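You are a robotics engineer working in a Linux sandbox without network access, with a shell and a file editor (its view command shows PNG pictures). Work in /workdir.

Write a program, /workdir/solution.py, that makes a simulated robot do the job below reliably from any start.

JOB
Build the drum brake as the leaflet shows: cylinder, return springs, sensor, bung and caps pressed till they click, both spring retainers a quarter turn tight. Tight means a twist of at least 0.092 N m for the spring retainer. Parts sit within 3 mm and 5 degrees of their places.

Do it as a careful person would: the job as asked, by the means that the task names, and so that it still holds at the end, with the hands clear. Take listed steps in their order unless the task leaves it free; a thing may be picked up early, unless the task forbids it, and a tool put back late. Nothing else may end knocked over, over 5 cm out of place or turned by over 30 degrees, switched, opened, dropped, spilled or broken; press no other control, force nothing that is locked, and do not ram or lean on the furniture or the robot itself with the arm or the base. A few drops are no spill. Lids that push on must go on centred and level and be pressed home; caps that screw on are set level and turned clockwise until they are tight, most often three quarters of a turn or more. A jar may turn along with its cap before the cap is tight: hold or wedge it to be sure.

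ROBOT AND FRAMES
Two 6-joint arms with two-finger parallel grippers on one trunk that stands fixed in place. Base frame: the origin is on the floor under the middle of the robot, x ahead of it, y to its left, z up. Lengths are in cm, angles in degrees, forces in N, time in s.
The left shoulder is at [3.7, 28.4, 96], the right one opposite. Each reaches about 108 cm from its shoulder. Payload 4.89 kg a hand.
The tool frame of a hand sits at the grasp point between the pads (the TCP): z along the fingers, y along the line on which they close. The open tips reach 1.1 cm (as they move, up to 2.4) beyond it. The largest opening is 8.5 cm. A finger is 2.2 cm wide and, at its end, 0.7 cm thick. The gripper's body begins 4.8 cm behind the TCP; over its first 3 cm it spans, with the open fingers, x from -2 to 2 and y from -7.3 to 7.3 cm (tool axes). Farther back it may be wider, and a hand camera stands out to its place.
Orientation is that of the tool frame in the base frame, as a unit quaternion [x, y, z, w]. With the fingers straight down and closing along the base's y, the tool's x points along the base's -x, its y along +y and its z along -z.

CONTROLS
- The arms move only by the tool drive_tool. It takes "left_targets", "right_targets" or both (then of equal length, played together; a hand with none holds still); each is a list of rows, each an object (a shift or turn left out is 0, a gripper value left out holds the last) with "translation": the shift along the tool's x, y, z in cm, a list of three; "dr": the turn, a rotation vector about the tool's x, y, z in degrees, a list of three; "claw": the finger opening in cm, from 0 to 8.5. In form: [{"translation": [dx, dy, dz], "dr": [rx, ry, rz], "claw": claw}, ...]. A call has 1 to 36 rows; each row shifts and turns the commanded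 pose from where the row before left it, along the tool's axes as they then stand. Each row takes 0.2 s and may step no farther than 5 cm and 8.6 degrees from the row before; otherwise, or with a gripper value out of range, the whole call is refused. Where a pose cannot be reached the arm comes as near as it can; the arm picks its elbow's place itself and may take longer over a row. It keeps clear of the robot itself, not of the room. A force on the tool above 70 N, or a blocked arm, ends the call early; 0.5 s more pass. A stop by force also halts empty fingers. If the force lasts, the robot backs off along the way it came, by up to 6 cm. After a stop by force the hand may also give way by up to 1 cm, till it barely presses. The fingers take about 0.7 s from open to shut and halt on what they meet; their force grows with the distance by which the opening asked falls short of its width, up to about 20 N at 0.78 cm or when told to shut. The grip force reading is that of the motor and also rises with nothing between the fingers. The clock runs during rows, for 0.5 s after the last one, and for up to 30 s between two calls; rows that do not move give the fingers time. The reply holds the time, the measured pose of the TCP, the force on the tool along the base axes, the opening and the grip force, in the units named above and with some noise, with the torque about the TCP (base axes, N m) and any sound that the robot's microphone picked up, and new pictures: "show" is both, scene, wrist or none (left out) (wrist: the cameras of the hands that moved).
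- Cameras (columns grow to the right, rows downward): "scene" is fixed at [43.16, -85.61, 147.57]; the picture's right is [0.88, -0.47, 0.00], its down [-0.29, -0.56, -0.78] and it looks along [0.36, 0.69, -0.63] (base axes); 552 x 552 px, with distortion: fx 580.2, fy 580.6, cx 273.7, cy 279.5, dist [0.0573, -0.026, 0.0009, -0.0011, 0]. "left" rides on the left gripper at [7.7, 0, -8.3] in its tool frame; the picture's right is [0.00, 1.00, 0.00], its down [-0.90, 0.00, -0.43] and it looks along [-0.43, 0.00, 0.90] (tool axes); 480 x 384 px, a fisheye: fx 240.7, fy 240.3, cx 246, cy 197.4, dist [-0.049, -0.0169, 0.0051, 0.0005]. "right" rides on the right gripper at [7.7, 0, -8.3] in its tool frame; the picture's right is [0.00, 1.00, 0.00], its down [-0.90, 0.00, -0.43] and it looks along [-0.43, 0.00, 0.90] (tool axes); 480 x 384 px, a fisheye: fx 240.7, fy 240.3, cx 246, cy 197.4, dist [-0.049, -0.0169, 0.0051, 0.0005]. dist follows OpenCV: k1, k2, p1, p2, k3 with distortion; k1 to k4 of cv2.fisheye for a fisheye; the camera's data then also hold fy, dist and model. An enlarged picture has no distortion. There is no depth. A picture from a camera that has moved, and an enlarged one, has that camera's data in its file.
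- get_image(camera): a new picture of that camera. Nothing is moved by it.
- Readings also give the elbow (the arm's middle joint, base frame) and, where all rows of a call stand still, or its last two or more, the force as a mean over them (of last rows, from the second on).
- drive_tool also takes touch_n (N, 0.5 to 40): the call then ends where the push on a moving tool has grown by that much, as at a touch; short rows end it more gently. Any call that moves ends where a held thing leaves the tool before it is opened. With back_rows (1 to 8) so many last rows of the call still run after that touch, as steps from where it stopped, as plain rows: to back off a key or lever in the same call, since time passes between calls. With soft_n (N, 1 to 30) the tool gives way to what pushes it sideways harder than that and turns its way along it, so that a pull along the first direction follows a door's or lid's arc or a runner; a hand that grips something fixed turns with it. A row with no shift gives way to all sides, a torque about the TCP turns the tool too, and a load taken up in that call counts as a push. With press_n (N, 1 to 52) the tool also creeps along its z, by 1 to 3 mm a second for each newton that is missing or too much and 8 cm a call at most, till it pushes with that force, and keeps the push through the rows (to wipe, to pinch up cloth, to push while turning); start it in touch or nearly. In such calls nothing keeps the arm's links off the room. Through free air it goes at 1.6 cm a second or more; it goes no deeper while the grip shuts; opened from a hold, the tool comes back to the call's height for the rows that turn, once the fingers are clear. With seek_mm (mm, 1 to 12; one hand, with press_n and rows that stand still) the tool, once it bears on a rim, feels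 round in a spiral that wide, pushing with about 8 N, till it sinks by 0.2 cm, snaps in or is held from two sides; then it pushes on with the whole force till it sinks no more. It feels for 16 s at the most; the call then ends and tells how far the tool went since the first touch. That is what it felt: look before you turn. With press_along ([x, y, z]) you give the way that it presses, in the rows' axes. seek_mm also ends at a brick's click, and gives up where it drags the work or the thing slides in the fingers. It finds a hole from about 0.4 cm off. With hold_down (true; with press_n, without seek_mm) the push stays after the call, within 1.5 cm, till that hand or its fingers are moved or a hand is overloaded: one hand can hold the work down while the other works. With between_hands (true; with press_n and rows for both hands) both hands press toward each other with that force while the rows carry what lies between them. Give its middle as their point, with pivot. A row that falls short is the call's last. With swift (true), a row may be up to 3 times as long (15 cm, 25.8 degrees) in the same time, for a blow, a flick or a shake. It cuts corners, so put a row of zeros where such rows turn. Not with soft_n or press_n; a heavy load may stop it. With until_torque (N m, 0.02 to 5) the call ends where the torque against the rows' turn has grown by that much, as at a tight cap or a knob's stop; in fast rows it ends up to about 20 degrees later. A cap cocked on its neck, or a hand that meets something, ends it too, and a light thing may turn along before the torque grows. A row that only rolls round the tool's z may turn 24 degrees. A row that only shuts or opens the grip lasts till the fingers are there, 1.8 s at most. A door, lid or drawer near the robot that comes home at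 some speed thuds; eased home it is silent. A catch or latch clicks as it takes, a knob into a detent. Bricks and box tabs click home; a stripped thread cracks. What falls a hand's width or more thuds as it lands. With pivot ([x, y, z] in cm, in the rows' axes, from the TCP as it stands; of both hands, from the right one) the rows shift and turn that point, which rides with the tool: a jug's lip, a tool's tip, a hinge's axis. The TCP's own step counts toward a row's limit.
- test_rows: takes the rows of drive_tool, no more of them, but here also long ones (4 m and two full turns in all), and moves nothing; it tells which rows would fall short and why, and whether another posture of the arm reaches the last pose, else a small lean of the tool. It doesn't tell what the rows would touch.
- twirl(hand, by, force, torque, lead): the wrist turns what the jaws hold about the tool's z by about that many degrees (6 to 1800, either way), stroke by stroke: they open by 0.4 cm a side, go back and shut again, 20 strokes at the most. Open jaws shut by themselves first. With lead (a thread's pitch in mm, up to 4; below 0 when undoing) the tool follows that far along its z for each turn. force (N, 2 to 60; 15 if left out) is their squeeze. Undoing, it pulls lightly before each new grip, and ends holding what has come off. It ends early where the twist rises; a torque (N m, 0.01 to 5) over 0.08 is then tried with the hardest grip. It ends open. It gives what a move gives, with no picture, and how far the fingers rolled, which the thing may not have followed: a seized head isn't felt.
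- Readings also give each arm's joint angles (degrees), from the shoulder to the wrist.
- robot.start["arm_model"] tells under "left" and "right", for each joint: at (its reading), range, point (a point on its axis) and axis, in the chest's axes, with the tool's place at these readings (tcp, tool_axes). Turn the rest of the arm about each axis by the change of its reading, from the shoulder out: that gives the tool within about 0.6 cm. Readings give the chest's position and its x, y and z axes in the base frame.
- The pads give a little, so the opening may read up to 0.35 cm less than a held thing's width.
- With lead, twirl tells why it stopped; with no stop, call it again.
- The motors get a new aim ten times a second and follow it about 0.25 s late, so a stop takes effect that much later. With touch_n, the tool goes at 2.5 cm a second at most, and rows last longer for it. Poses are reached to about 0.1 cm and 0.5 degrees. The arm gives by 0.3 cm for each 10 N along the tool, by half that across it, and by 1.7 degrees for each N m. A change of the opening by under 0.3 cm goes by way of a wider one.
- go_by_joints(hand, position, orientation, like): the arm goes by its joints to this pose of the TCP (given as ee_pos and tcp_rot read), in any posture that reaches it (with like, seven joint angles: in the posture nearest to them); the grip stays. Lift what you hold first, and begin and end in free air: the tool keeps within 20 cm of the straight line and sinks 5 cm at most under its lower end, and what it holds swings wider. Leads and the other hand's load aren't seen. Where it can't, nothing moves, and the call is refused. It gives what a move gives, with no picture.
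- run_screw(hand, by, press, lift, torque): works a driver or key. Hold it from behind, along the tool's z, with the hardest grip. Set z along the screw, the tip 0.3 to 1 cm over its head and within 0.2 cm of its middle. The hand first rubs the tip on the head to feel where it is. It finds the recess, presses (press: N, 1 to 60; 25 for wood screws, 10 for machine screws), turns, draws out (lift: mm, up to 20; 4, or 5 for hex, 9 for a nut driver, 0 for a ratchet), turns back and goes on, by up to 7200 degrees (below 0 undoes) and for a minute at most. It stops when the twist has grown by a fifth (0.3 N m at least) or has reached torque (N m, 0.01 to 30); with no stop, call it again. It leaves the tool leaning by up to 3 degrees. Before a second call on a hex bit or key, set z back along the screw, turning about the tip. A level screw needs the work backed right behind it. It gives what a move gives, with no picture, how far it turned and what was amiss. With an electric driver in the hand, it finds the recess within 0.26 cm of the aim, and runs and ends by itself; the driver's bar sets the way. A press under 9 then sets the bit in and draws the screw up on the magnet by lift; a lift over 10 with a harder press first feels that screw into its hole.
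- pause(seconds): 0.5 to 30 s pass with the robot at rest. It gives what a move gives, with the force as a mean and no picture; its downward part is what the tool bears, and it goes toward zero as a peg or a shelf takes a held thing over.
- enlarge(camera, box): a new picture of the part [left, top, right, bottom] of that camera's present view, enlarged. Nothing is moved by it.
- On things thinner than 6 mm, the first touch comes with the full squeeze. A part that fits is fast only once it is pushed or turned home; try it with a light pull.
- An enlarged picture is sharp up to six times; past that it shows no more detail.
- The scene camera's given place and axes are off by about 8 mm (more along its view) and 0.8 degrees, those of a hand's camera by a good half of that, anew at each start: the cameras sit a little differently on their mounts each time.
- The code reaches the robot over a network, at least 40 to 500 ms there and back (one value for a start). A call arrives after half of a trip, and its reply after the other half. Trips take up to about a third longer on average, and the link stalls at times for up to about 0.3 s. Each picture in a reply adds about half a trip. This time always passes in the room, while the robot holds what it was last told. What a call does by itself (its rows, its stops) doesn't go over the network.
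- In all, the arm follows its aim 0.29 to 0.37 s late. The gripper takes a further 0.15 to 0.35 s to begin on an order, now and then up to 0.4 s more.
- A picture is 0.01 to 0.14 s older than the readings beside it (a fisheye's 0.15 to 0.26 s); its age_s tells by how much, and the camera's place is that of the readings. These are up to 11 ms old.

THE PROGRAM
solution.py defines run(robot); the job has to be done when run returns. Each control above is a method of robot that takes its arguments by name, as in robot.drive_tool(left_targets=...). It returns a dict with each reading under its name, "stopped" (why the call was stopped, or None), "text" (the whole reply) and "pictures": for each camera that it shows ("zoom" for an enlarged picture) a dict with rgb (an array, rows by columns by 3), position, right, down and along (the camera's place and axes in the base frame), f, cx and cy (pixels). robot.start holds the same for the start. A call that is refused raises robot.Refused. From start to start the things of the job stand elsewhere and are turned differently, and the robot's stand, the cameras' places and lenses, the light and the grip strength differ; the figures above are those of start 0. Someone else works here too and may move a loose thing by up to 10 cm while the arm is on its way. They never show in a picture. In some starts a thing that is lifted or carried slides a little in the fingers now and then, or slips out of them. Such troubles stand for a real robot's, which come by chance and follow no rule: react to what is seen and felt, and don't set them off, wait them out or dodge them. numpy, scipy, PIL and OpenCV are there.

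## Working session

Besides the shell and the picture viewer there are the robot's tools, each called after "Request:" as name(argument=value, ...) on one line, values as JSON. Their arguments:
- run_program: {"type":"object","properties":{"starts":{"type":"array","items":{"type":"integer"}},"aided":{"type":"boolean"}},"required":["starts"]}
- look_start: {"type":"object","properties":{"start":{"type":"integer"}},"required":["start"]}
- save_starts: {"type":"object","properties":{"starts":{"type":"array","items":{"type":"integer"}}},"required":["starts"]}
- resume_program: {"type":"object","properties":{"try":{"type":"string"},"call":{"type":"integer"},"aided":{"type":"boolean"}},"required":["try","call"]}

Start 0 reads:
time_s: 0.0
left_ee_pos: [52.19, 20.46, 109.32]
left_tcp_rot: [0.0, 1.0, 0.0, 0.0]
left_wrist_force: [0.6, -1.0, 0.1]
left_torque: [0.03, 0.0, -0.03]
left_gripper_width: 8.53
left_gripper_force: 0.0
left_joint angles: [9.7, 0.4, 0.0, 96.9, 97.3, 90.0, 9.7]
left_elbow: [6.38, 41.59, 138.5]
right_ee_pos: [55.92, -25.84, 109.94]
right_tcp_rot: [0.0, 1.0, 0.0, 0.0]
right_wrist_force: [0.0, 0.7, 0.4]
right_torque: [0.02, 0.02, 0.02]
right_gripper_width: 8.53
right_gripper_force: 0.0
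right_joint angles: [3.1, 2.4, 0.0, 93.9, 96.3, 90.0, 3.1]
right_elbow: [7.68, -41.02, 138.44]
chest position: [-0.01, 0.0, 96.01]
chest axes: [[1.0, 0.0, 0.0], [0.0, 1.0, 0.0], [0.0, 0.0, 1.0]]
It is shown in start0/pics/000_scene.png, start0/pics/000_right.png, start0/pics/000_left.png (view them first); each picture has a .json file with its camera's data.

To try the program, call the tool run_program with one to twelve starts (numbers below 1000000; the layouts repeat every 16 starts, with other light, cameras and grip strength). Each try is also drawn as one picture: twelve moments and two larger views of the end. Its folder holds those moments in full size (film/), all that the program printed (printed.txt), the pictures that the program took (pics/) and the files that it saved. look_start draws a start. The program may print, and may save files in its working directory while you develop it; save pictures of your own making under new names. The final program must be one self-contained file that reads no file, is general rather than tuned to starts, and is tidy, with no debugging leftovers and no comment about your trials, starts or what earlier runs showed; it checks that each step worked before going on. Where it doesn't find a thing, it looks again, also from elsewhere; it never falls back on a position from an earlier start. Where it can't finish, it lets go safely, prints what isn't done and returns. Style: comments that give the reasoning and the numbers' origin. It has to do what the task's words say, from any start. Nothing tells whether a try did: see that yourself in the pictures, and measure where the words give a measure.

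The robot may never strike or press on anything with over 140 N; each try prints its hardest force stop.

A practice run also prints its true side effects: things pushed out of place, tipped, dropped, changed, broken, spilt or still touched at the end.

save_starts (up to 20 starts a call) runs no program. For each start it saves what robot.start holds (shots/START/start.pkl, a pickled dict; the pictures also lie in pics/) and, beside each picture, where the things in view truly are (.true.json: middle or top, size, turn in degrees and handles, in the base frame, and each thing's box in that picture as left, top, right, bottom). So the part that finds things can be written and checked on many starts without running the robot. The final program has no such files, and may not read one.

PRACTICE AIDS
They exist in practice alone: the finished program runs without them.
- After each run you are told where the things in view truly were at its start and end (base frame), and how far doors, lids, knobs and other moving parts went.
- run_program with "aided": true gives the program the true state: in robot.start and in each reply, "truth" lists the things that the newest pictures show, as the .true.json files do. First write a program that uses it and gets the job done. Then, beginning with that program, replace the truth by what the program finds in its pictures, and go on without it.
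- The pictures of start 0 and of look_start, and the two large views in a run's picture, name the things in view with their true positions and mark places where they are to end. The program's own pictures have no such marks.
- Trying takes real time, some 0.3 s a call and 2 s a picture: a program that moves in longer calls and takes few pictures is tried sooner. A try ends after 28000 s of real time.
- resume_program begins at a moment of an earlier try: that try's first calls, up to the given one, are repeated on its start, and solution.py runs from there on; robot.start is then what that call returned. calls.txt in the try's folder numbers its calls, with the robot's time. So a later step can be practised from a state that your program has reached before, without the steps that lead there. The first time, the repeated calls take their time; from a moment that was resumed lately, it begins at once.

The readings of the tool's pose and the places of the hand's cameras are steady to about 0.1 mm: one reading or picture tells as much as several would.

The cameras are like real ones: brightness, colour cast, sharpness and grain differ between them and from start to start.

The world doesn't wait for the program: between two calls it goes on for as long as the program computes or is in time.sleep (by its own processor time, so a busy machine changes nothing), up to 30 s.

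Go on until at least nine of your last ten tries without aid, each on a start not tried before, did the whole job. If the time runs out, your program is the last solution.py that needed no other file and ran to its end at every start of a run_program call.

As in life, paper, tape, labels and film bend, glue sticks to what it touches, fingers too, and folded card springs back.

```bash
cd /workdir; ls -laR . | head -50; for f in start0/pics/*.json; do echo $f; cat $f; echo; done; nproc; free -g; python3 -V; pip list 2>/dev/null
```

```text
.:
total 16
drwxr-xr-x  4 agent agent 4096 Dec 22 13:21 .
drwxr-xr-x 22 root  root  4096 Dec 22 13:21 ..
drwxr-xr-x  2 agent agent 4096 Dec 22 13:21 pics
drwxr-xr-x  3 agent agent 4096 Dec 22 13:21 start0

./pics:
total 8
drwxr-xr-x 2 agent agent 4096 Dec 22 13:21 .
drwxr-xr-x 4 agent agent 4096 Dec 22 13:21 ..

./start0:
total 12
drwxr-xr-x 3 agent agent 4096 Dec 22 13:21 .
drwxr-xr-x 4 agent agent 4096 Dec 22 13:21 ..
drwxr-xr-x 2 agent agent 4096 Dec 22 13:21 pics

./start0/pics:
total 924
drwxr-xr-x 2 agent agent   4096 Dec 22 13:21 .
drwxr-xr-x 3 agent agent   4096 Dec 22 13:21 ..
-rw-r--r-- 1 agent agent    270 Jan  1  1970 000_left.json
-rw-r--r-- 1 agent agent 255149 Jan  1  1970 000_left.png
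-rw-r--r-- 1 agent agent    266 Jan  1  1970 000_right.json
-rw-r--r-- 1 agent agent 249096 Jan  1  1970 000_right.png
-rw-r--r-- 1 agent agent    274 Jan  1  1970 000_scene.json
-rw-r--r-- 1 agent agent 414910 Jan  1  1970 000_scene.png
start0/pics/000_left.json
{"position": [44.48, 20.44, 117.75], "right": [-0.0001, 1.0, 0.0005], "down": [0.9035, -0.0002, 0.4285], "along": [0.4285, 0.0005, -0.9035], "f": 240.7, "cx": 246.0, "cy": 197.4, "fy": 240.3, "dist": [-0.049, -0.0169, 0.0051, 0.0005], "model": "fisheye", "age_s": 0.237}
start0/pics/000_right.json
{"position": [48.2, -25.84, 118.3], "right": [-0.0003, 1.0, 0.0007], "down": [0.9035, -0.0, 0.4286], "along": [0.4286, 0.0007, -0.9035], "f": 240.7, "cx": 246.0, "cy": 197.4, "fy": 240.3, "dist": [-0.049, -0.0169, 0.0051, 0.0005], "model": "fisheye", "age_s": 0.255}
start0/pics/000_scene.json
{"position": [43.16, -85.61, 147.57], "right": [0.8848, -0.466, 0.0], "down": [-0.2935, -0.5573, -0.7767], "along": [0.3619, 0.6873, -0.6298], "f": 580.2, "cx": 273.7, "cy": 279.5, "fy": 580.6, "dist": [0.0573, -0.026, 0.0009, -0.0011, 0], "model": "radial", "age_s": 0.054}
2
               total        used        free      shared  buff/cache   available
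Mem:               3           0           3           0           0           3
Swap:              0           0           0
Python 3.13.15
```

View /workdir/start0/pics/000_scene.png

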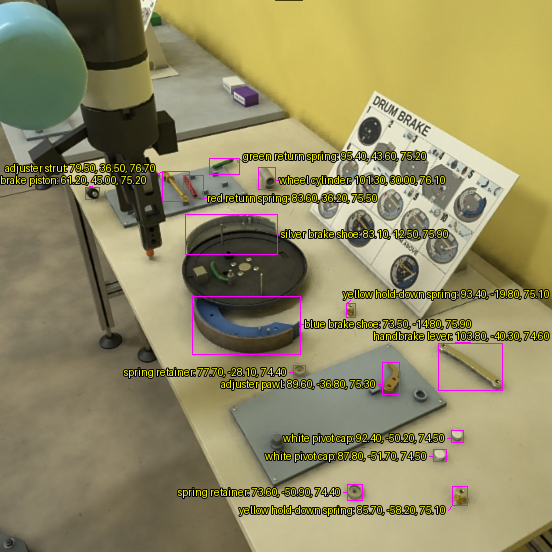

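View /workdir/start0/pics/000_right.png

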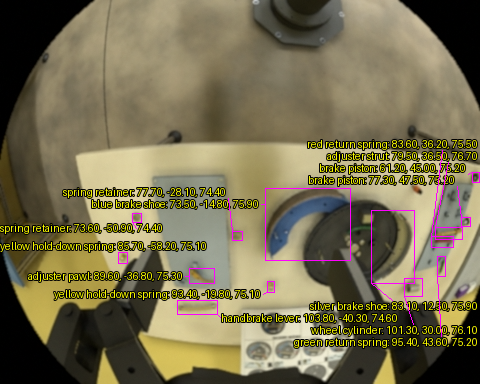

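View /workdir/start0/pics/000_left.png

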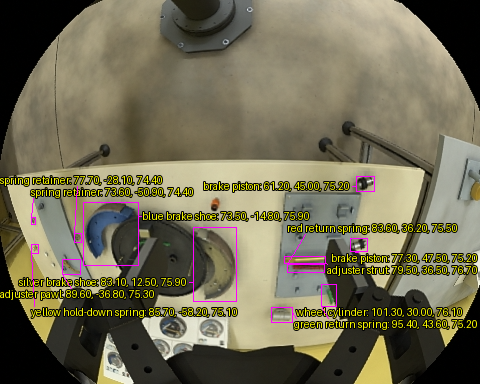

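Request:
save_starts(starts=[0,1,2,3,4,5,6,7,8,9,10,11,12,13,14,15])

```text
shots/0: start.pkl, pics/000_scene.true.json, pics/000_right.true.json, pics/000_left.true.json
shots/1: start.pkl, pics/000_scene.true.json, pics/000_right.true.json, pics/000_left.true.json
shots/2: start.pkl, pics/000_scene.true.json, pics/000_right.true.json, pics/000_left.true.json
shots/3: start.pkl, pics/000_scene.true.json, pics/000_right.true.json, pics/000_left.true.json
shots/4: start.pkl, pics/000_scene.true.json, pics/000_right.true.json, pics/000_left.true.json
shots/5: start.pkl, pics/000_scene.true.json, pics/000_right.true.json, pics/000_left.true.json
shots/6: start.pkl, pics/000_scene.true.json, pics/000_right.true.json, pics/000_left.true.json
shots/7: start.pkl, pics/000_scene.true.json, pics/000_right.true.json, pics/000_left.true.json
shots/8: start.pkl, pics/000_scene.true.json, pics/000_right.true.json, pics/000_left.true.json
shots/9: start.pkl, pics/000_scene.true.json, pics/000_right.true.json, pics/000_left.true.json
shots/10: start.pkl, pics/000_scene.true.json, pics/000_right.true.json, pics/000_left.true.json
shots/11: start.pkl, pics/000_scene.true.json, pics/000_right.true.json, pics/000_left.true.json
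shots/12: start.pkl, pics/000_scene.true.json, pics/000_right.true.json, pics/000_left.true.json
shots/13: start.pkl, pics/000_scene.true.json, pics/000_right.true.json, pics/000_left.true.json
shots/14: start.pkl, pics/000_scene.true.json, pics/000_right.true.json, pics/000_left.true.json
shots/15: start.pkl, pics/000_scene.true.json, pics/000_right.true.json, pics/000_left.true.json
```

Request:
look_start(start=1)

```text
time_s: 0.0
left_ee_pos: [64.73, 14.84, 101.29]
left_tcp_rot: [0.0, 1.0, 0.0, 0.0]
left_wrist_force: [-0.9, 0.0, 0.5]
left_torque: [0.0, 0.01, 0.01]
left_gripper_width: 8.54
left_gripper_force: 0.0
left_joint angles: [12.8, 21.3, 0.0, 83.7, 105.0, 90.0, 12.8]
left_elbow: [21.02, 38.1, 135.74]
right_ee_pos: [64.33, -44.47, 108.27]
right_tcp_rot: [0.001, 1.0, 0.0, 0.0]
right_wrist_force: [0.7, 0.6, 0.5]
right_torque: [0.0, -0.01, 0.04]
right_gripper_width: 8.51
right_gripper_force: 0.0
right_joint angles: [-15.7, 10.8, 0.0, 87.0, 97.8, 90.0, -15.6]
right_elbow: [13.95, -43.7, 137.69]
chest position: [0.02, -0.01, 95.99]
chest axes: [[1.0, 0.0, 0.0], [0.0, 1.0, 0.0], [0.0, 0.0, 1.0]]
pictures: runs/002_start1/pics/000_scene.png, runs/002_start1/pics/000_right.png, runs/002_start1/pics/000_left.png
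```

```bash
cd /workdir; ls shots/0 shots/0/pics; for f in shots/0/pics/*.true.json; do echo $f; cat $f; echo; done; python3 -c "
import pickle
d=pickle.load(open('shots/0/start.pkl','rb'))
for k,v in d.items():
    if k=='pictures':
        for c,p in v.items(): print(c,{a:(b if a!='rgb' else b.shape) for a,b in p.items()})
    else: print(k,v)
import cv2,scipy,numpy;print(cv2.__version__,scipy.__version__,numpy.__version__)
"; python3 -c "help('modules')" 2>/dev/null | tr -s ' \n' ' '
```

```text
shots/0:
pics
start.pkl

shots/0/pics:
000_left.json
000_left.png
000_left.true.json
000_right.json
000_right.png
000_right.true.json
000_scene.json
000_scene.png
000_scene.true.json
shots/0/pics/000_left.true.json
{"time_s": 0.0, "things": [{"name": "brake piston", "centre": [77.3, 47.5, 75.2], "size": [3.8, 2.6, 2.6], "yaw": 116.0, "tilt": 10, "foot_top_z": [73.6, 76.8], "box": [350, 238, 367, 251]}, {"name": "brake piston", "centre": [61.2, 45.0, 75.2], "size": [3.8, 2.6, 2.6], "yaw": -76.0, "tilt": 10, "foot_top_z": [73.6, 76.8], "box": [356, 176, 374, 191]}, {"name": "silver brake shoe", "centre": [83.1, 12.5, 75.9], "size": [10.1, 20.5, 3.8], "yaw": -99.0, "tilt": 0, "foot_top_z": [74.0, 77.8], "box": [193, 227, 236, 301]}, {"name": "blue brake shoe", "centre": [73.5, -14.8, 75.9], "size": [10.1, 20.5, 3.8], "yaw": -130.0, "tilt": 0, "foot_top_z": [74.0, 77.8], "box": [83, 202, 138, 265]}, {"name": "adjuster strut", "centre": [79.5, 36.5, 76.7], "size": [15.8, 2.0, 2.0], "yaw": -90.0, "tilt": 0, "foot_top_z": [75.7, 77.8], "box": [284, 256, 325, 263]}, {"name": "yellow hold-down spring", "centre": [85.7, -58.2, 75.1], "size": [1.5, 1.5, 2.2], "yaw": 80.0, "tilt": 0, "foot_top_z": [74.0, 76.2], "box": [31, 244, 38, 253]}, {"name": "yellow hold-down spring", "centre": [93.4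, -19.8, 75.1], "size": [1.5, 1.5, 2.2], "yaw": -131.0, "tilt": 0, "foot_top_z": [74.0, 76.2]}, {"name": "handbrake lever", "centre": [103.8, -40.3, 74.6], "size": [6.4, 11.0, 1.2], "yaw": 40.0, "tilt": 0, "foot_top_z": [74.0, 75.2]}, {"name": "adjuster pawl", "centre": [89.6, -36.8, 75.3], "size": [6.0, 4.6, 1.2], "yaw": 86.0, "tilt": 11, "foot_top_z": [74.1, 76.5], "box": [62, 259, 80, 274]}, {"name": "wheel cylinder", "centre": [101.3, 30.0, 76.1], "size": [5.2, 2.7, 4.2], "yaw": -99.0, "tilt": 0, "foot_top_z": [74.0, 78.2], "box": [271, 307, 292, 322]}, {"name": "red return spring", "centre": [83.6, 36.2, 75.5], "size": [12.4, 1.1, 1.9], "yaw": -96.0, "tilt": 90, "foot_top_z": [75.0, 76.1], "box": [287, 264, 324, 272]}, {"name": "green return spring", "centre": [95.4, 43.6, 75.2], "size": [10.6, 1.1, 1.9], "yaw": -157.0, "tilt": 43, "foot_top_z": [73.6, 76.8], "box": [321, 284, 336, 306]}, {"name": "spring retainer", "centre": [73.6, -50.9, 74.4], "size": [2.0, 1.9, 0.9], "yaw": 51.0, "tilt": 0, "foot_top_z": [74.0, 74.9], "box": [31, 217, 35, 224]}, {"name": "spring retainer", "centre": [77.7, -28.1, 74.4], "size": [2.0, 1.9, 0.9], "yaw": 73.0, "tilt": 0, "foot_top_z": [74.0, 74.9], "box": [74, 233, 81, 242]}, {"name": "white pivot cap", "centre": [87.8, -51.7, 74.5], "size": [1.5, 1.5, 1.0], "yaw": -141.0, "tilt": 0, "foot_top_z": [74.0, 75.0]}, {"name": "white pivot cap", "centre": [92.4, -50.2, 74.5], "size": [1.5, 1.5, 1.0], "yaw": 119.0, "tilt": 0, "foot_top_z": [74.0, 75.0]}]}
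shots/0/pics/000_right.true.json
{"time_s": 0.0, "things": [{"name": "brake piston", "centre": [77.3, 47.5, 75.2], "size": [3.8, 2.6, 2.6], "yaw": 116.0, "tilt": 10, "foot_top_z": [73.6, 76.8], "box": [461, 217, 470, 226]}, {"name": "brake piston", "centre": [61.2, 45.0, 75.2], "size": [3.8, 2.6, 2.6], "yaw": -76.0, "tilt": 10, "foot_top_z": [73.6, 76.8], "box": [472, 172, 479, 182]}, {"name": "silver brake shoe", "centre": [83.1, 12.5, 75.9], "size": [10.1, 20.5, 3.8], "yaw": -99.0, "tilt": 0, "foot_top_z": [74.0, 77.8], "box": [371, 210, 414, 283]}, {"name": "blue brake shoe", "centre": [73.5, -14.8, 75.9], "size": [10.1, 20.5, 3.8], "yaw": -130.0, "tilt": 0, "foot_top_z": [74.0, 77.8], "box": [265, 188, 350, 260]}, {"name": "adjuster strut", "centre": [79.5, 36.5, 76.7], "size": [15.8, 2.0, 2.0], "yaw": -90.0, "tilt": 0, "foot_top_z": [75.7, 77.8], "box": [435, 227, 462, 239]}, {"name": "yellow hold-down spring", "centre": [85.7, -58.2, 75.1], "size": [1.5, 1.5, 2.2], "yaw": 80.0, "tilt": 0, "foot_top_z": [74.0, 76.2], "box": [118, 252, 127, 263]}, {"name": "yellow hold-down spring", "centre": [93.4, -19.8, 75.1], "size": [1.5, 1.5, 2.2], "yaw": -131.0, "tilt": 0, "foot_top_z": [74.0, 76.2], "box": [267, 281, 274, 292]}, {"name": "handbrake lever", "centre": [103.8, -40.3, 74.6], "size": [6.4, 11.0, 1.2], "yaw": 40.0, "tilt": 0, "foot_top_z": [74.0, 75.2], "box": [177, 300, 217, 314]}, {"name": "adjuster pawl", "centre": [89.6, -36.8, 75.3], "size": [6.0, 4.6, 1.2], "yaw": 86.0, "tilt": 11, "foot_top_z": [74.1, 76.5], "box": [189, 268, 214, 283]}, {"name": "wheel cylinder", "centre": [101.3, 30.0, 76.1], "size": [5.2, 2.7, 4.2], "yaw": -99.0, "tilt": 0, "foot_top_z": [74.0, 78.2], "box": [404, 278, 422, 296]}, {"name": "red return spring", "centre": [83.6, 36.2, 75.5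], "size": [12.4, 1.1, 1.9], "yaw": -96.0, "tilt": 90, "foot_top_z": [75.0, 76.1], "box": [431, 236, 453, 247]}, {"name": "green return spring", "centre": [95.4, 43.6, 75.2], "size": [10.6, 1.1, 1.9], "yaw": -157.0, "tilt": 43, "foot_top_z": [73.6, 76.8], "box": [437, 256, 445, 276]}, {"name": "spring retainer", "centre": [73.6, -50.9, 74.4], "size": [2.0, 1.9, 0.9], "yaw": 51.0, "tilt": 0, "foot_top_z": [74.0, 74.9], "box": [132, 213, 141, 222]}, {"name": "spring retainer", "centre": [77.7, -28.1, 74.4], "size": [2.0, 1.9, 0.9], "yaw": 73.0, "tilt": 0, "foot_top_z": [74.0, 74.9], "box": [232, 231, 242, 240]}, {"name": "white pivot cap", "centre": [87.8, -51.7, 74.5], "size": [1.5, 1.5, 1.0], "yaw": -141.0, "tilt": 0, "foot_top_z": [74.0, 75.0]}, {"name": "white pivot cap", "centre": [92.4, -50.2, 74.5], "size": [1.5, 1.5, 1.0], "yaw": 119.0, "tilt": 0, "foot_top_z": [74.0, 75.0]}]}
shots/0/pics/000_scene.true.json
{"time_s": 0.0, "things": [{"name": "brake piston", "centre": [77.3, 47.5, 75.2], "size": [3.8, 2.6, 2.6], "yaw": 116.0, "tilt": 10, "foot_top_z": [73.6, 76.8]}, {"name": "brake piston", "centre": [61.2, 45.0, 75.2], "size": [3.8, 2.6, 2.6], "yaw": -76.0, "tilt": 10, "foot_top_z": [73.6, 76.8], "box": [85, 187, 99, 199]}, {"name": "silver brake shoe", "centre": [83.1, 12.5, 75.9], "size": [10.1, 20.5, 3.8], "yaw": -99.0, "tilt": 0, "foot_top_z": [74.0, 77.8], "box": [185, 214, 277, 254]}, {"name": "blue brake shoe", "centre": [73.5, -14.8, 75.9], "size": [10.1, 20.5, 3.8], "yaw": -130.0, "tilt": 0, "foot_top_z": [74.0, 77.8], "box": [192, 296, 300, 354]}, {"name": "adjuster strut", "centre": [79.5, 36.5, 76.7], "size": [15.8, 2.0, 2.0], "yaw": -90.0, "tilt": 0, "foot_top_z": [75.7, 77.8], "box": [162, 171, 189, 201]}, {"name": "yellow hold-down spring", "centre":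 [85.7, -58.2, 75.1], "size": [1.5, 1.5, 2.2], "yaw": 80.0, "tilt": 0, "foot_top_z": [74.0, 76.2], "box": [452, 486, 467, 505]}, {"name": "yellow hold-down spring", "centre": [93.4, -19.8, 75.1], "size": [1.5, 1.5, 2.2], "yaw": -131.0, "tilt": 0, "foot_top_z": [74.0, 76.2], "box": [346, 303, 355, 317]}, {"name": "handbrake lever", "centre": [103.8, -40.3, 74.6], "size": [6.4, 11.0, 1.2], "yaw": 40.0, "tilt": 0, "foot_top_z": [74.0, 75.2], "box": [438, 343, 502, 390]}, {"name": "adjuster pawl", "centre": [89.6, -36.8, 75.3], "size": [6.0, 4.6, 1.2], "yaw": 86.0, "tilt": 11, "foot_top_z": [74.1, 76.5], "box": [382, 362, 399, 394]}, {"name": "wheel cylinder", "centre": [101.3, 30.0, 76.1], "size": [5.2, 2.7, 4.2], "yaw": -99.0, "tilt": 0, "foot_top_z": [74.0, 78.2], "box": [258, 167, 275, 189]}, {"name": "red return spring", "centre": [83.6, 36.2, 75.5], "size": [12.4, 1.1, 1.9], "yaw": -96.0, "tilt": 90, "foot_top_z": [75.0, 76.1], "box": [183, 175, 203, 199]}, {"name": "green return spring", "centre": [95.4, 43.6, 75.2], "size": [10.6, 1.1, 1.9], "yaw": -157.0, "tilt": 43, "foot_top_z": [73.6, 76.8], "box": [209, 158, 239, 174]}, {"name": "spring retainer", "centre": [73.6, -50.9, 74.4], "size": [2.0, 1.9, 0.9], "yaw": 51.0, "tilt": 0, "foot_top_z": [74.0, 74.9], "box": [347, 484, 362, 500]}, {"name": "spring retainer", "centre": [77.7, -28.1, 74.4], "size": [2.0, 1.9, 0.9], "yaw": 73.0, "tilt": 0, "foot_top_z": [74.0, 74.9], "box": [293, 365, 305, 377]}, {"name": "white pivot cap", "centre": [87.8, -51.7, 74.5], "size": [1.5, 1.5, 1.0], "yaw": -141.0, "tilt": 0, "foot_top_z": [74.0, 75.0], "box": [433, 449, 446, 461]}, {"name": "white pivot cap", "centre": [92.4, -50.2, 74.5], "size": [1.5, 1.5, 1.0], "yaw": 119.0, "tilt": 0, "foot_top_z": [74.0, 75.0], "box": [451, 430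, 463, 442]}]}
stopped None
text time_s: 0.0
left_ee_pos: [52.19, 20.46, 109.32]
left_tcp_rot: [0.0, 1.0, 0.0, 0.0]
left_wrist_force: [0.6, -1.0, 0.1]
left_torque: [0.03, 0.0, -0.03]
left_gripper_width: 8.53
left_gripper_force: 0.0
left_joint angles: [9.7, 0.4, 0.0, 96.9, 97.3, 90.0, 9.7]
left_elbow: [6.38, 41.59, 138.5]
right_ee_pos: [55.92, -25.84, 109.94]
right_tcp_rot: [0.0, 1.0, 0.0, 0.0]
right_wrist_force: [0.0, 0.7, 0.4]
right_torque: [0.02, 0.02, 0.02]
right_gripper_width: 8.53
right_gripper_force: 0.0
right_joint angles: [3.1, 2.4, 0.0, 93.9, 96.3, 90.0, 3.1]
right_elbow: [7.68, -41.02, 138.44]
chest position: [-0.01, 0.0, 96.01]
chest axes: [[1.0, 0.0, 0.0], [0.0, 1.0, 0.0], [0.0, 0.0, 1.0]]
time_s 0.0
left_ee_pos [52.19, 20.46, 109.32]
left_tcp_rot [0.0, 1.0, 0.0, 0.0]
left_wrist_force [0.6, -1.0, 0.1]
left_torque [0.03, 0.0, -0.03]
left_gripper_width 8.53
left_gripper_force 0.0
left_joint angles [9.7, 0.4, 0.0, 96.9, 97.3, 90.0, 9.7]
left_elbow [6.38, 41.59, 138.5]
right_ee_pos [55.92, -25.84, 109.94]
right_tcp_rot [0.0, 1.0, 0.0, 0.0]
right_wrist_force [0.0, 0.7, 0.4]
right_torque [0.02, 0.02, 0.02]
right_gripper_width 8.53
right_gripper_force 0.0
right_joint angles [3.1, 2.4, 0.0, 93.9, 96.3, 90.0, 3.1]
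right_elbow [7.68, -41.02, 138.44]
chest position [-0.01, 0.0, 96.01]
chest axes [[1.0, 0.0, 0.0], [0.0, 1.0, 0.0], [0.0, 0.0, 1.0]]
scene {'position': array([ 43.16, -85.61, 147.57]), 'right': array([ 0.8848, -0.466 ,  0.    ]), 'down': array([-0.2935, -0.5573, -0.7767]), 'along': array([ 0.3619,  0.6873, -0.6298]), 'f': 580.2, 'cx': 273.7, 'cy': 279.5, 'fy': 580.6, 'dist': array([ 0.0573, -0.026 ,  0.0009, -0.0011,  0.    ]), 'model': 'radial', 'age_s': 0.054, 'rgb': (552, 552, 3)}
right {'position': array([ 48.2 , -25.84, 118.3 ]), 'right': array([-3.e-04,  1.e+00,  7.e-04]), 'down': array([ 0.9035, -0.    ,  0.4286]), 'along': array([ 4.286e-01,  7.000e-04, -9.035e-01]), 'f': 240.7, 'cx': 246.0, 'cy': 197.4, 'fy': 240.3, 'dist': array([-0.049 , -0.0169,  0.0051,  0.0005]), 'model': 'fisheye', 'age_s': 0.255, 'rgb': (384, 480, 3)}
left {'position': array([ 44.48,  20.44, 117.75]), 'right': array([-1.e-04,  1.e+00,  5.e-04]), 'down': array([ 9.035e-01, -2.000e-04,  4.285e-01]), 'along': array([ 4.285e-01,  5.000e-04, -9.035e-01]), 'f': 240.7, 'cx': 246.0, 'cy': 197.4, 'fy': 240.3, 'dist': array([-0.049 , -0.0169,  0.0051,  0.0005]), 'model': 'fisheye', 'age_s': 0.237, 'rgb': (384, 480, 3)}
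arm_model {'left': {'at': [9.75, 0.38, 0.0, 96.93, 97.3, 89.99, 9.75], 'range': [[-170.0, 170.0], [-95.0, 112.0], [0.0, 0.0], [2.0, 164.0], [-66.0, 273.0], [-170.0, 170.0], [-175.0, 175.0]], 'point': [[6.0, 42.0, 0.0], [3.66, 28.4, 0.0], [3.66, 28.4, 0.0], [6.16, 41.26, 42.5], [44.48, 34.68, 37.51], [42.33, 22.16, 37.51], [52.18, 20.47, 27.51]], 'axis': [[0.0, 0.0, -1.0], [0.1693, 0.9856, 0.0], [0.0, 0.0, 0.0], [0.1693, 0.9856, 0.0], [-0.1693, -0.9856, 0.0], [0.9856, -0.1693, -0.0001], [0.0001, 0.0001, 1.0]], 'slides': [False, False, False, False, False, False, False], 'tcp': [52.18, 20.47, 13.31], 'tool_axes': [[-1.0, 0.0, 0.0001], [0.0, 1.0, -0.0001], [-0.0001, -0.0001, -1.0]]}, 'right': {'at': [3.15, 2.38, 0.0, 93.94, 96.33, 90.0, 3.14], 'range': [[-170.0, 170.0], [-95.0, 112.0], [0.0, 0.0], [2.0, 164.0], [-66.0, 273.0], [-170.0, 170.0], [-175.0, 175.0]], 'point': [[6.0, -42.0, 0.0], [5.24, -28.22, 0.0], [5.24, -28.22, 0.0], [7.72, -41.2, 42.46], [46.63, -39.07, 38.14], [45.93, -26.39, 38.14], [55.92, -25.84, 28.15]], 'axis': [[0.0, 0.0, 1.0], [-0.0549, 0.9985, 0.0], [0.0, 0.0, 0.0], [-0.0549, 0.9985, 0.0], [0.0549, -0.9985, 0.0], [-0.9985, -0.0549, -0.0001], [0.0001, 0.0, -1.0]], 'slides': [False, False, False, False, False, False, False], 'tcp': [55.92, -25.84, 13.94], 'tool_axes': [[-1.0, 0.0, -0.0001], [0.0, 1.0, 0.0], [0.0001, 0.0, -1.0]]}}
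4.12.0 1.16.1 2.3.5
 Please wait a moment while I gather a list of all available modules... OpenGL _stat fcntl readline PIL _statistics filecmp reprlib __future__ _string fileinput resource __hello__ _strptime fnmatch rlcompleter __phello__ _struct fractions robot_link _abc _suggestions fsspec runpy _aix_support _symtable ftplib sched _android_support _sysconfig functools scipy _apple_support _sysconfigdata__linux_x86_64-linux-gnu gc secrets _ast _testbuffer genericpath select _asyncio _testcapi getopt selectors _bisect _testclinic getpass shelve _blake2 _testclinic_limited gettext shlex _bz2 _testexternalinspection glfw shutil _codecs _testimportmultiple glob signal _codecs_cn _testinternalcapi graphlib site _codecs_hk _testlimitedcapi grp smtplib _codecs_iso2022 _testmultiphase gzip socket _codecs_jp _testsinglephase hashlib socketserver _codecs_kr _thread heapq sqlite3 _codecs_tw _threading_local hmac sre_compile _collections _tokenize html sre_constants _collections_abc _tracemalloc http sre_parse _colorize _typing idlelib ssl _compat_pickle _uuid imaplib stat _compression _warnings importlib statistics _contextvars _weakref importlib_resources string _csv _weakrefset inspect stringprep _ctypes _xxtestfuzz io struct _ctypes_test _zoneinfo ipaddress subprocess _curses abc itertools symtable _curses_panel absl json sys _datetime antigravity keyword sysconfig _dbm argparse linecache syslog _decimal array locale tabnanny _elementtree ast logging tarfile _functools asyncio lzma tempfile _gdbm atexit mailbox termios _hashlib base64 marshal test _heapq bdb math textwrap _imp binascii mimetypes this _interpchannels bisect mmap threading _interpqueues builtins modulefinder time _interpreters bz2 mujoco timeit _io cProfile multiprocessing tkinter _ios_support calendar netrc token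 _json cmath ntpath tokenize _locale cmd nturl2path tomllib _lsprof code numbers trace _lzma codecs numpy traceback _markupbase codeop opcode tracemalloc _md5 collections operator tty _multibytecodec colorsys optparse turtle _multiprocessing compileall os turtledemo _opcode concurrent pathlib types _opcode_metadata configparser pdb typing _operator contextlib pickle typing_extensions _osx_support contextvars pickletools unicodedata _pickle copy pkgutil unittest _posixshmem copyreg platform urllib _posixsubprocess csv plistlib uuid _py_abc ctypes poplib venv _pydatetime curses posix warnings _pydecimal cv2 posixpath wave _pyio dataclasses pprint weakref _pylong datetime profile webbrowser _pyrepl dbm pstats wsgiref _queue decimal pty xml _random difflib pwd xmlrpc _sha1 dis py_compile xxlimited _sha2 doctest pyclbr xxlimited_35 _sha3 email pydoc xxsubtype _signal encodings pydoc_data zipapp _sitebuiltins ensurepip pyexpat zipfile _socket enum queue zipimport _sqlite3 errno quopri zipp _sre etils random zlib _ssl faulthandler re zoneinfo Enter any module name to get more help. Or, type "modules spam" to search for modules whose name or summary contain the string "spam". 
```

View /workdir/runs/002_start1/pics/000_scene.png

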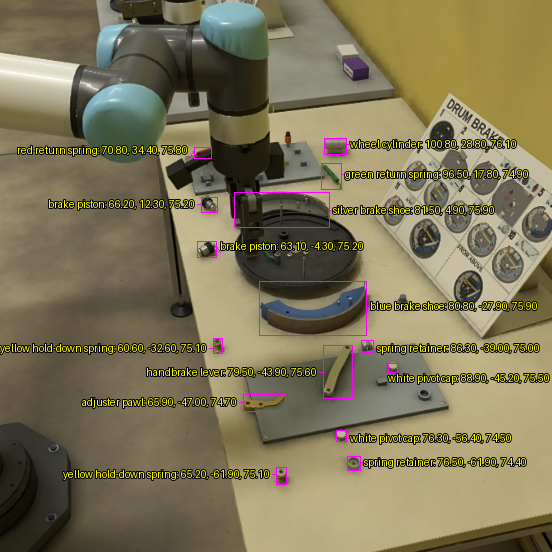

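```bash
cd /workdir; cat > solution.py <<'EOF'
def run(robot):
    print(robot.start.get('truth'))
    for box in ([300,85,535,320],[340,95,440,195],[400,120,500,220],[430,150,530,250],[305,150,405,250],[350,190,450,290],[380,215,480,315],[175,200,315,340],[100,130,240,270]):
        r=robot.enlarge(camera='scene',box=box)
        p=r['pictures']['zoom']
        print(r['text']); print({k:(v if k!='rgb' else v.shape) for k,v in p.items()})
EOF
```

```text
(no output)
```

Request:
run_program(starts=[0], aided=true)

```text
start 0: the program ran to its end; ended at 2 s after 9 calls; force stops 0; side effects: none; picture: runs/003_start0/film.png
truly, at the start (base frame, cm): brake piston middle [77.3, 47.5, 75.2], turned 116.0 degrees; brake piston middle [61.2, 45.0, 75.2], turned -76.0 degrees; silver brake shoe middle [83.1, 12.5, 75.9], turned -99.0 degrees; blue brake shoe middle [73.5, -14.8, 75.9], turned -130.0 degrees; adjuster strut middle [79.5, 36.5, 76.7], turned -90.0 degrees; yellow hold-down spring middle [85.7, -58.2, 75.1], turned 80.0 degrees; yellow hold-down spring middle [93.4, -19.8, 75.1], turned -131.0 degrees; handbrake lever middle [103.8, -40.3, 74.6], turned 40.0 degrees; adjuster pawl middle [89.6, -36.8, 75.3], turned 86.0 degrees; wheel cylinder middle [101.3, 30.0, 76.1], turned -99.0 degrees; red return spring middle [83.6, 36.2, 75.5], turned -96.0 degrees; green return spring middle [95.4, 43.6, 75.2], turned -157.0 degrees; spring retainer middle [73.6, -50.9, 74.4], turned 51.0 degrees; spring retainer middle [77.7, -28.1, 74.4], turned 73.0 degrees; white pivot cap middle [87.8, -51.7, 74.5], turned -141.0 degrees; white pivot cap middle [92.4, -50.2, 74.5], turned 119.0 degrees
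truly, at the end (base frame, cm): brake piston middle [77.3, 47.5, 75.2], turned 116.0 degrees; brake piston middle [61.2, 45.0, 75.2], turned -76.0 degrees; silver brake shoe middle [83.1, 12.5, 75.9], turned -99.0 degrees; blue brake shoe middle [73.5, -14.8, 75.9], turned -130.0 degrees; adjuster strut middle [79.5, 36.5, 76.7], turned -90.0 degrees; yellow hold-down spring middle [85.7, -58.2, 75.1], turned 80.0 degrees; yellow hold-down spring middle [93.4, -19.8, 75.1], turned -131.0 degrees; handbrake lever middle [103.8, -40.3, 74.6], turned 40.0 degrees; adjuster pawl middle [89.6, -36.8, 75.3], turned 86.0 degrees; wheel cylinder middle [101.3, 30.0, 76.1], turned -99.0 degrees; red return spring middle [83.6, 36.2, 75.5], turned -96.0 degrees; green return spring middle [95.4, 43.6, 75.2], turned -157.0 degrees; spring retainer middle [73.6, -50.9, 74.4], turned 51.0 degrees; spring retainer middle [77.7, -28.1, 74.4], turned 73.0 degrees; white pivot cap middle [87.8, -51.7, 74.5], turned -141.0 degrees; white pivot cap middle [92.4, -50.2, 74.5], turned 119.0 degrees
0.1, 'cx': -60.8, 'cy': 456.4, 'age_s': 0.098, 'rgb': (552, 552, 3)}
5.54 times; it has an f, cx and cy of its own
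{'position': array([ 43.16, -85.61, 147.57]), 'right': array([ 0.8848, -0.466 ,  0.    ]), 'down': array([-0.2935, -0.5573, -0.7767]), 'along': array([ 0.3619,  0.6873, -0.6298]), 'f': 3216.8, 'cx': -366.3, 'cy': 1017.7, 'age_s': 0.101, 'rgb': (552, 552, 3)}
5.55 times; it has an f, cx and cy of its own
{'position': array([ 43.16, -85.61, 147.57]), 'right': array([ 0.8848, -0.466 ,  0.    ]), 'down': array([-0.2935, -0.5573, -0.7767]), 'along': array([ 0.3619,  0.6873, -0.6298]), 'f': 3219.4, 'cx': -696.1, 'cy': 879.7, 'age_s': 0.048, 'rgb': (552, 552, 3)}
5.55 times; it has an f, cx and cy of its own
{'position': array([ 43.16, -85.61, 147.57]), 'right': array([ 0.8848, -0.466 ,  0.    ]), 'down': array([-0.2935, -0.5573, -0.7767]), 'along': array([ 0.3619,  0.6873, -0.6298]), 'f': 3222.0, 'cx': -861.3, 'cy': 714.8, 'age_s': 0.051, 'rgb': (552, 552, 3)}
5.54 times; it has an f, cx and cy of its own
{'position': array([ 43.16, -85.61, 147.57]), 'right': array([ 0.8848, -0.466 ,  0.    ]), 'down': array([-0.2935, -0.5573, -0.7767]), 'along': array([ 0.3619,  0.6873, -0.6298]), 'f': 3211.6, 'cx': -173.2, 'cy': 714.7, 'age_s': 0.054, 'rgb': (552, 552, 3)}
5.54 times; it has an f, cx and cy of its own
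{'position': array([ 43.16, -85.61, 147.57]), 'right': array([ 0.8848, -0.466 ,  0.    ]), 'down': array([-0.2935, -0.5573, -0.7767]), 'along': array([ 0.3619,  0.6873, -0.6298]), 'f': 3211.6, 'cx': -420.9, 'cy': 494.1, 'age_s': 0.068, 'rgb': (552, 552, 3)}
5.54 times; it has an f, cx and cy of its own
{'position': array([ 43.16, -85.61, 147.57]), 'right': array([ 0.8848, -0.466 ,  0.    ]), 'down': array([-0.2935, -0.5573, -0.7767]), 'along': array([ 0.3619,  0.6873, -0.6298]), 'f': 3211.6, 'cx': -585.7, 'cy': 356.2, 'age_s': 0.081, 'rgb': (552, 552, 3)}
3.95 times; it has an f, cx and cy of its own
{'position': array([ 43.16, -85.61, 147.57]), 'right': array([ 0.8848, -0.466 ,  0.    ]), 'down': array([-0.2935, -0.5573, -0.7767]), 'along': array([ 0.3619,  0.6873, -0.6298]), 'f': 2290.6, 'cx': 388.9, 'cy': 313.4, 'age_s': 0.084, 'rgb': (552, 552, 3)}
3.96 times; it has an f, cx and cy of its own
{'position': array([ 43.16, -85.61, 147.57]), 'right': array([ 0.8848, -0.466 ,  0.    ]), 'down': array([-0.2935, -0.5573, -0.7767]), 'along': array([ 0.3619,  0.6873, -0.6298]), 'f': 2297.1, 'cx': 684.1, 'cy': 589.4, 'age_s': 0.041, 'rgb': (552, 552, 3)}
```

```bash
cd /workdir; ls -R runs/003_start0; cat runs/003_start0/calls.txt; head -c 1500 runs/003_start0/printed.txt
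```

```text
runs/003_start0:
calls.txt
film
film.png
pics
printed.txt
solution.py

runs/003_start0/film:
00_0s.png
01_0s.png
02_0s.png
03_0s.png
04_0s.png
05_0s.png
06_2s.png
07_2s.png
08_2s.png
09_2s.png
10_2s.png
11_2s.png

runs/003_start0/pics:
000_left.json
000_left.png
000_right.json
000_right.png
000_scene.json
000_scene.png
001_zoom.json
001_zoom.png
002_zoom.json
002_zoom.png
003_zoom.json
003_zoom.png
004_zoom.json
004_zoom.png
005_zoom.json
005_zoom.png
006_zoom.json
006_zoom.png
007_zoom.json
007_zoom.png
008_zoom.json
008_zoom.png
009_zoom.json
009_zoom.png
1 0.1 s enlarge
2 0.4 s enlarge
3 0.7 s enlarge
4 0.9 s enlarge
5 1.2 s enlarge
6 1.5 s enlarge
7 1.8 s enlarge
8 2.0 s enlarge
9 2.3 s enlarge
[{'name': 'brake piston', 'centre': [77.3, 47.5, 75.2], 'size': [3.8, 2.6, 2.6], 'yaw': 116.0, 'tilt': 10, 'foot_top_z': [73.6, 76.8]}, {'name': 'brake piston', 'centre': [61.2, 45.0, 75.2], 'size': [3.8, 2.6, 2.6], 'yaw': -76.0, 'tilt': 10, 'foot_top_z': [73.6, 76.8]}, {'name': 'silver brake shoe', 'centre': [83.1, 12.5, 75.9], 'size': [10.1, 20.5, 3.8], 'yaw': -99.0, 'tilt': 0, 'foot_top_z': [74.0, 77.8]}, {'name': 'blue brake shoe', 'centre': [73.5, -14.8, 75.9], 'size': [10.1, 20.5, 3.8], 'yaw': -130.0, 'tilt': 0, 'foot_top_z': [74.0, 77.8]}, {'name': 'adjuster strut', 'centre': [79.5, 36.5, 76.7], 'size': [15.8, 2.0, 2.0], 'yaw': -90.0, 'tilt': 0, 'foot_top_z': [75.7, 77.8]}, {'name': 'yellow hold-down spring', 'centre': [85.7, -58.2, 75.1], 'size': [1.5, 1.5, 2.2], 'yaw': 80.0, 'tilt': 0, 'foot_top_z': [74.0, 76.2]}, {'name': 'yellow hold-down spring', 'centre': [93.4, -19.8, 75.1], 'size': [1.5, 1.5, 2.2], 'yaw': -131.0, 'tilt': 0, 'foot_top_z': [74.0, 76.2]}, {'name': 'handbrake lever', 'centre': [103.8, -40.3, 74.6], 'size': [6.4, 11.0, 1.2], 'yaw': 40.0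, 'tilt': 0, 'foot_top_z': [74.0, 75.2]}, {'name': 'adjuster pawl', 'centre': [89.6, -36.8, 75.3], 'size': [6.0, 4.6, 1.2], 'yaw': 86.0, 'tilt': 11, 'foot_top_z': [74.1, 76.5]}, {'name': 'wheel cylinder', 'centre': [101.3, 30.0, 76.1], 'size': [5.2, 2.7, 4.2], 'yaw': -99.0, 'tilt': 0, 'foot_top_z': [74.0, 78.2]}, {'name': 'red return spring', 'centre': [83.6, 36.2, 75.5], 'size': [12.4, 1.1, 1.9], 'yaw': -96.0, 'tilt'
```

View /workdir/runs/003_start0/film.png

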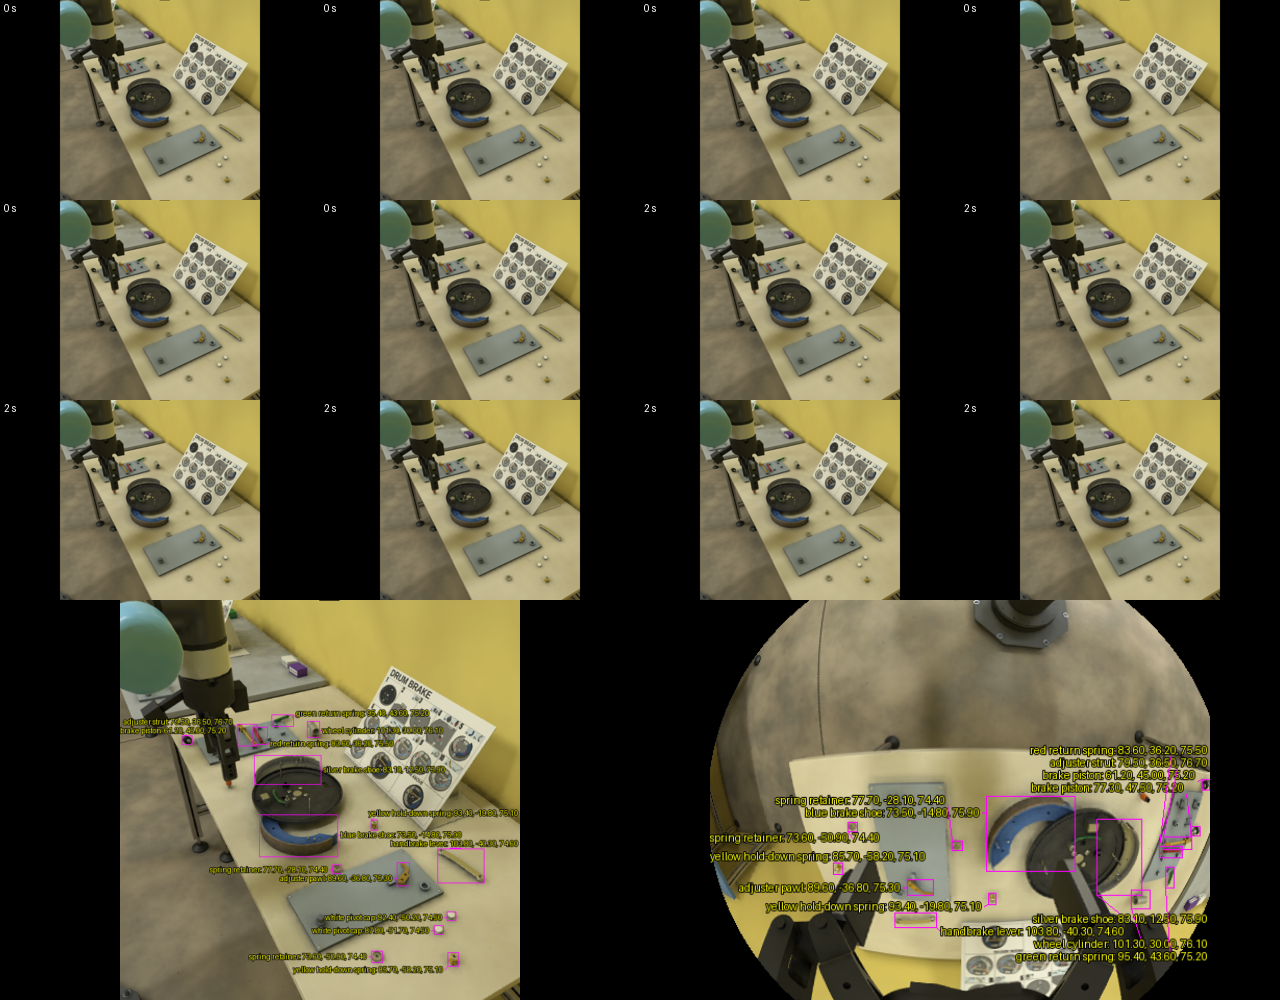

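View /workdir/runs/003_start0/pics/001_zoom.png

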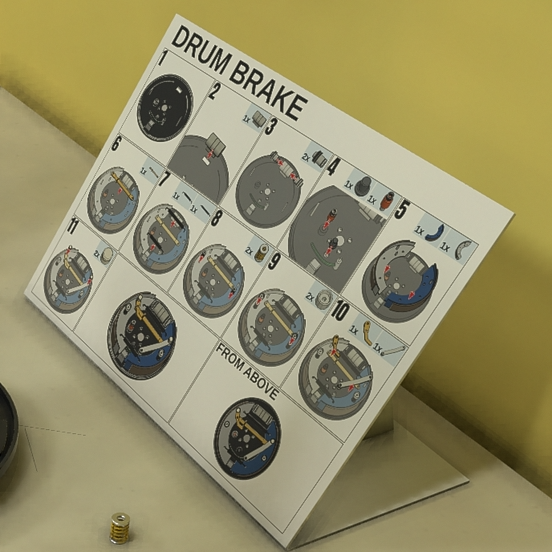

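View /workdir/runs/003_start0/pics/008_zoom.png

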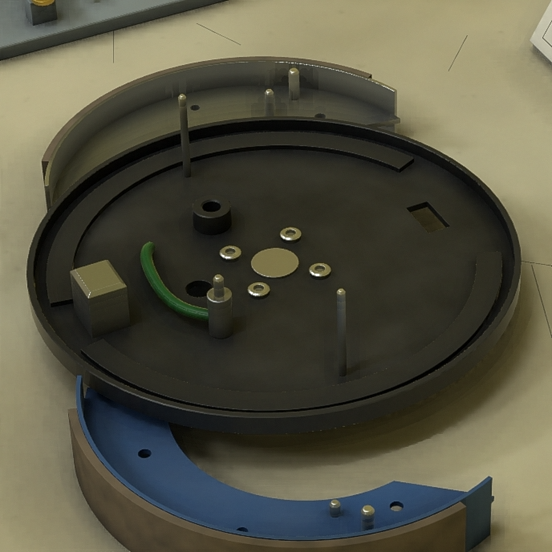

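```bash
cd /workdir; mkdir -p dev; cat > dev/cam.py <<'EOF'
import numpy as np, json, cv2
from PIL import Image
def load(path):
    p=json.load(open(path.replace('.png','.json')))
    for k in ('position','right','down','along','dist'):
        if k in p: p[k]=np.array(p[k],float)
    p['rgb']=np.array(Image.open(path).convert('RGB'))
    return p
def Rm(p): return np.array([p['right'],p['down'],p['along']])
def project(p,X):
    X=np.asarray(X,float); c=(X-p['position'])@Rm(p).T
    x=c[...,0]/c[...,2]; y=c[...,1]/c[...,2]
    m=p.get('model')
    if m=='fisheye':
        r=np.hypot(c[...,0],c[...,1])+1e-12; th=np.arctan2(r,c[...,2]); k=p['dist']
        d=th*(1+k[0]*th**2+k[1]*th**4+k[2]*th**6+k[3]*th**8); x=c[...,0]/r*d; y=c[...,1]/r*d
    elif m=='radial':
        k=p['dist']; r2=x*x+y*y; s=1+k[0]*r2+k[1]*r2**2+k[4]*r2**3
        x,y=x*s+2*k[2]*x*y+k[3]*(r2+2*x*x), y*s+k[2]*(r2+2*y*y)+2*k[3]*x*y
    return np.stack([p['f']*x+p['cx'],p.get('fy',p['f'])*y+p['cy']],-1)
def ray(p,uv):
    uv=np.asarray(uv,float); sh=uv.shape[:-1]; uv=uv.reshape(-1,1,2)
    K=np.array([[p['f'],0,p['cx']],[0,p.get('fy',p['f']),p['cy']],[0,0,1]])
    m=p.get('model')
    if m=='fisheye': n=cv2.fisheye.undistortPoints(uv,K,np.array(p['dist']))
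    else: n=cv2.undistortPoints(uv,K,np.array(p['dist']) if m=='radial' else None)
    n=n.reshape(-1,2); d=np.c_[n,np.ones(len(n))]@Rm(p); d/=np.linalg.norm(d,axis=1,keepdims=True)
    return d.reshape(sh+(3,))
def onz(p,uv,z):
    d=ray(p,uv); t=(z-p['position'][2])/d[...,2]
    return p['position']+d*t[...,None]
def tri(obs):
    A=np.zeros((3,3));b=np.zeros(3)
    for p,uv in obs:
        d=ray(p,uv);M=np.eye(3)-np.outer(d,d);A+=M;b+=M@p['position']
    X=np.linalg.solve(A,b)
    return X,[np.round(project(p,X)-uv,1) for p,uv in obs]
def ortho(p,o,ex,ey,w,h,s):
    u,v=np.meshgrid(np.arange(w)/s,np.arange(h)/s)
    X=np.array(o)+u[...,None]*np.array(ex)+v[...,None]*np.array(ey)
    m=project(p,X).astype(np.float32)
    return cv2.remap(p['rgb'],m[...,0],m[...,1],cv2.INTER_CUBIC)
EOF
cd dev; python3 -c "
from cam import *
p=load('../runs/003_start0/pics/001_zoom.png')
a,b=onz(p,[[24,296],[287,548]],74);print(a,b)
ex=(b-a)/np.linalg.norm(b-a)
for q,uv in ((a,[177,14]),(b,[516,213])):
    d=ray(p,uv);t=(q-p['position'])@ex/(d@ex);print(p['position']+t*d)
p=load('../runs/003_start0/pics/008_zoom.png')
for z in (74,76,78,80):print(onz(p,[274,262],z))
"
cd ..; python3 - <<'EOF'
from PIL import Image
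W=Image.new('RGB',(552*4,552*2))
for k in range(2):
    for i in range(8): W.paste(Image.open(f'shots/{k*8+i}/pics/000_scene.png'),(i%4*552,i//4*552))
    W.save(f'pics/all{k}.png')
EOF
```

```text
[104.73662089  13.19435944  74.        ] [104.33646204 -28.22546427  74.        ]
[119.72196059  13.04958538 100.01901425]
[119.44920895 -28.37146923  99.86647588]
[82.09759742  1.27261672 74.        ]
[81.03907907 -1.08928669 76.        ]
[79.98056072 -3.45119009 78.        ]
[78.92204238 -5.8130935  80.        ]
```

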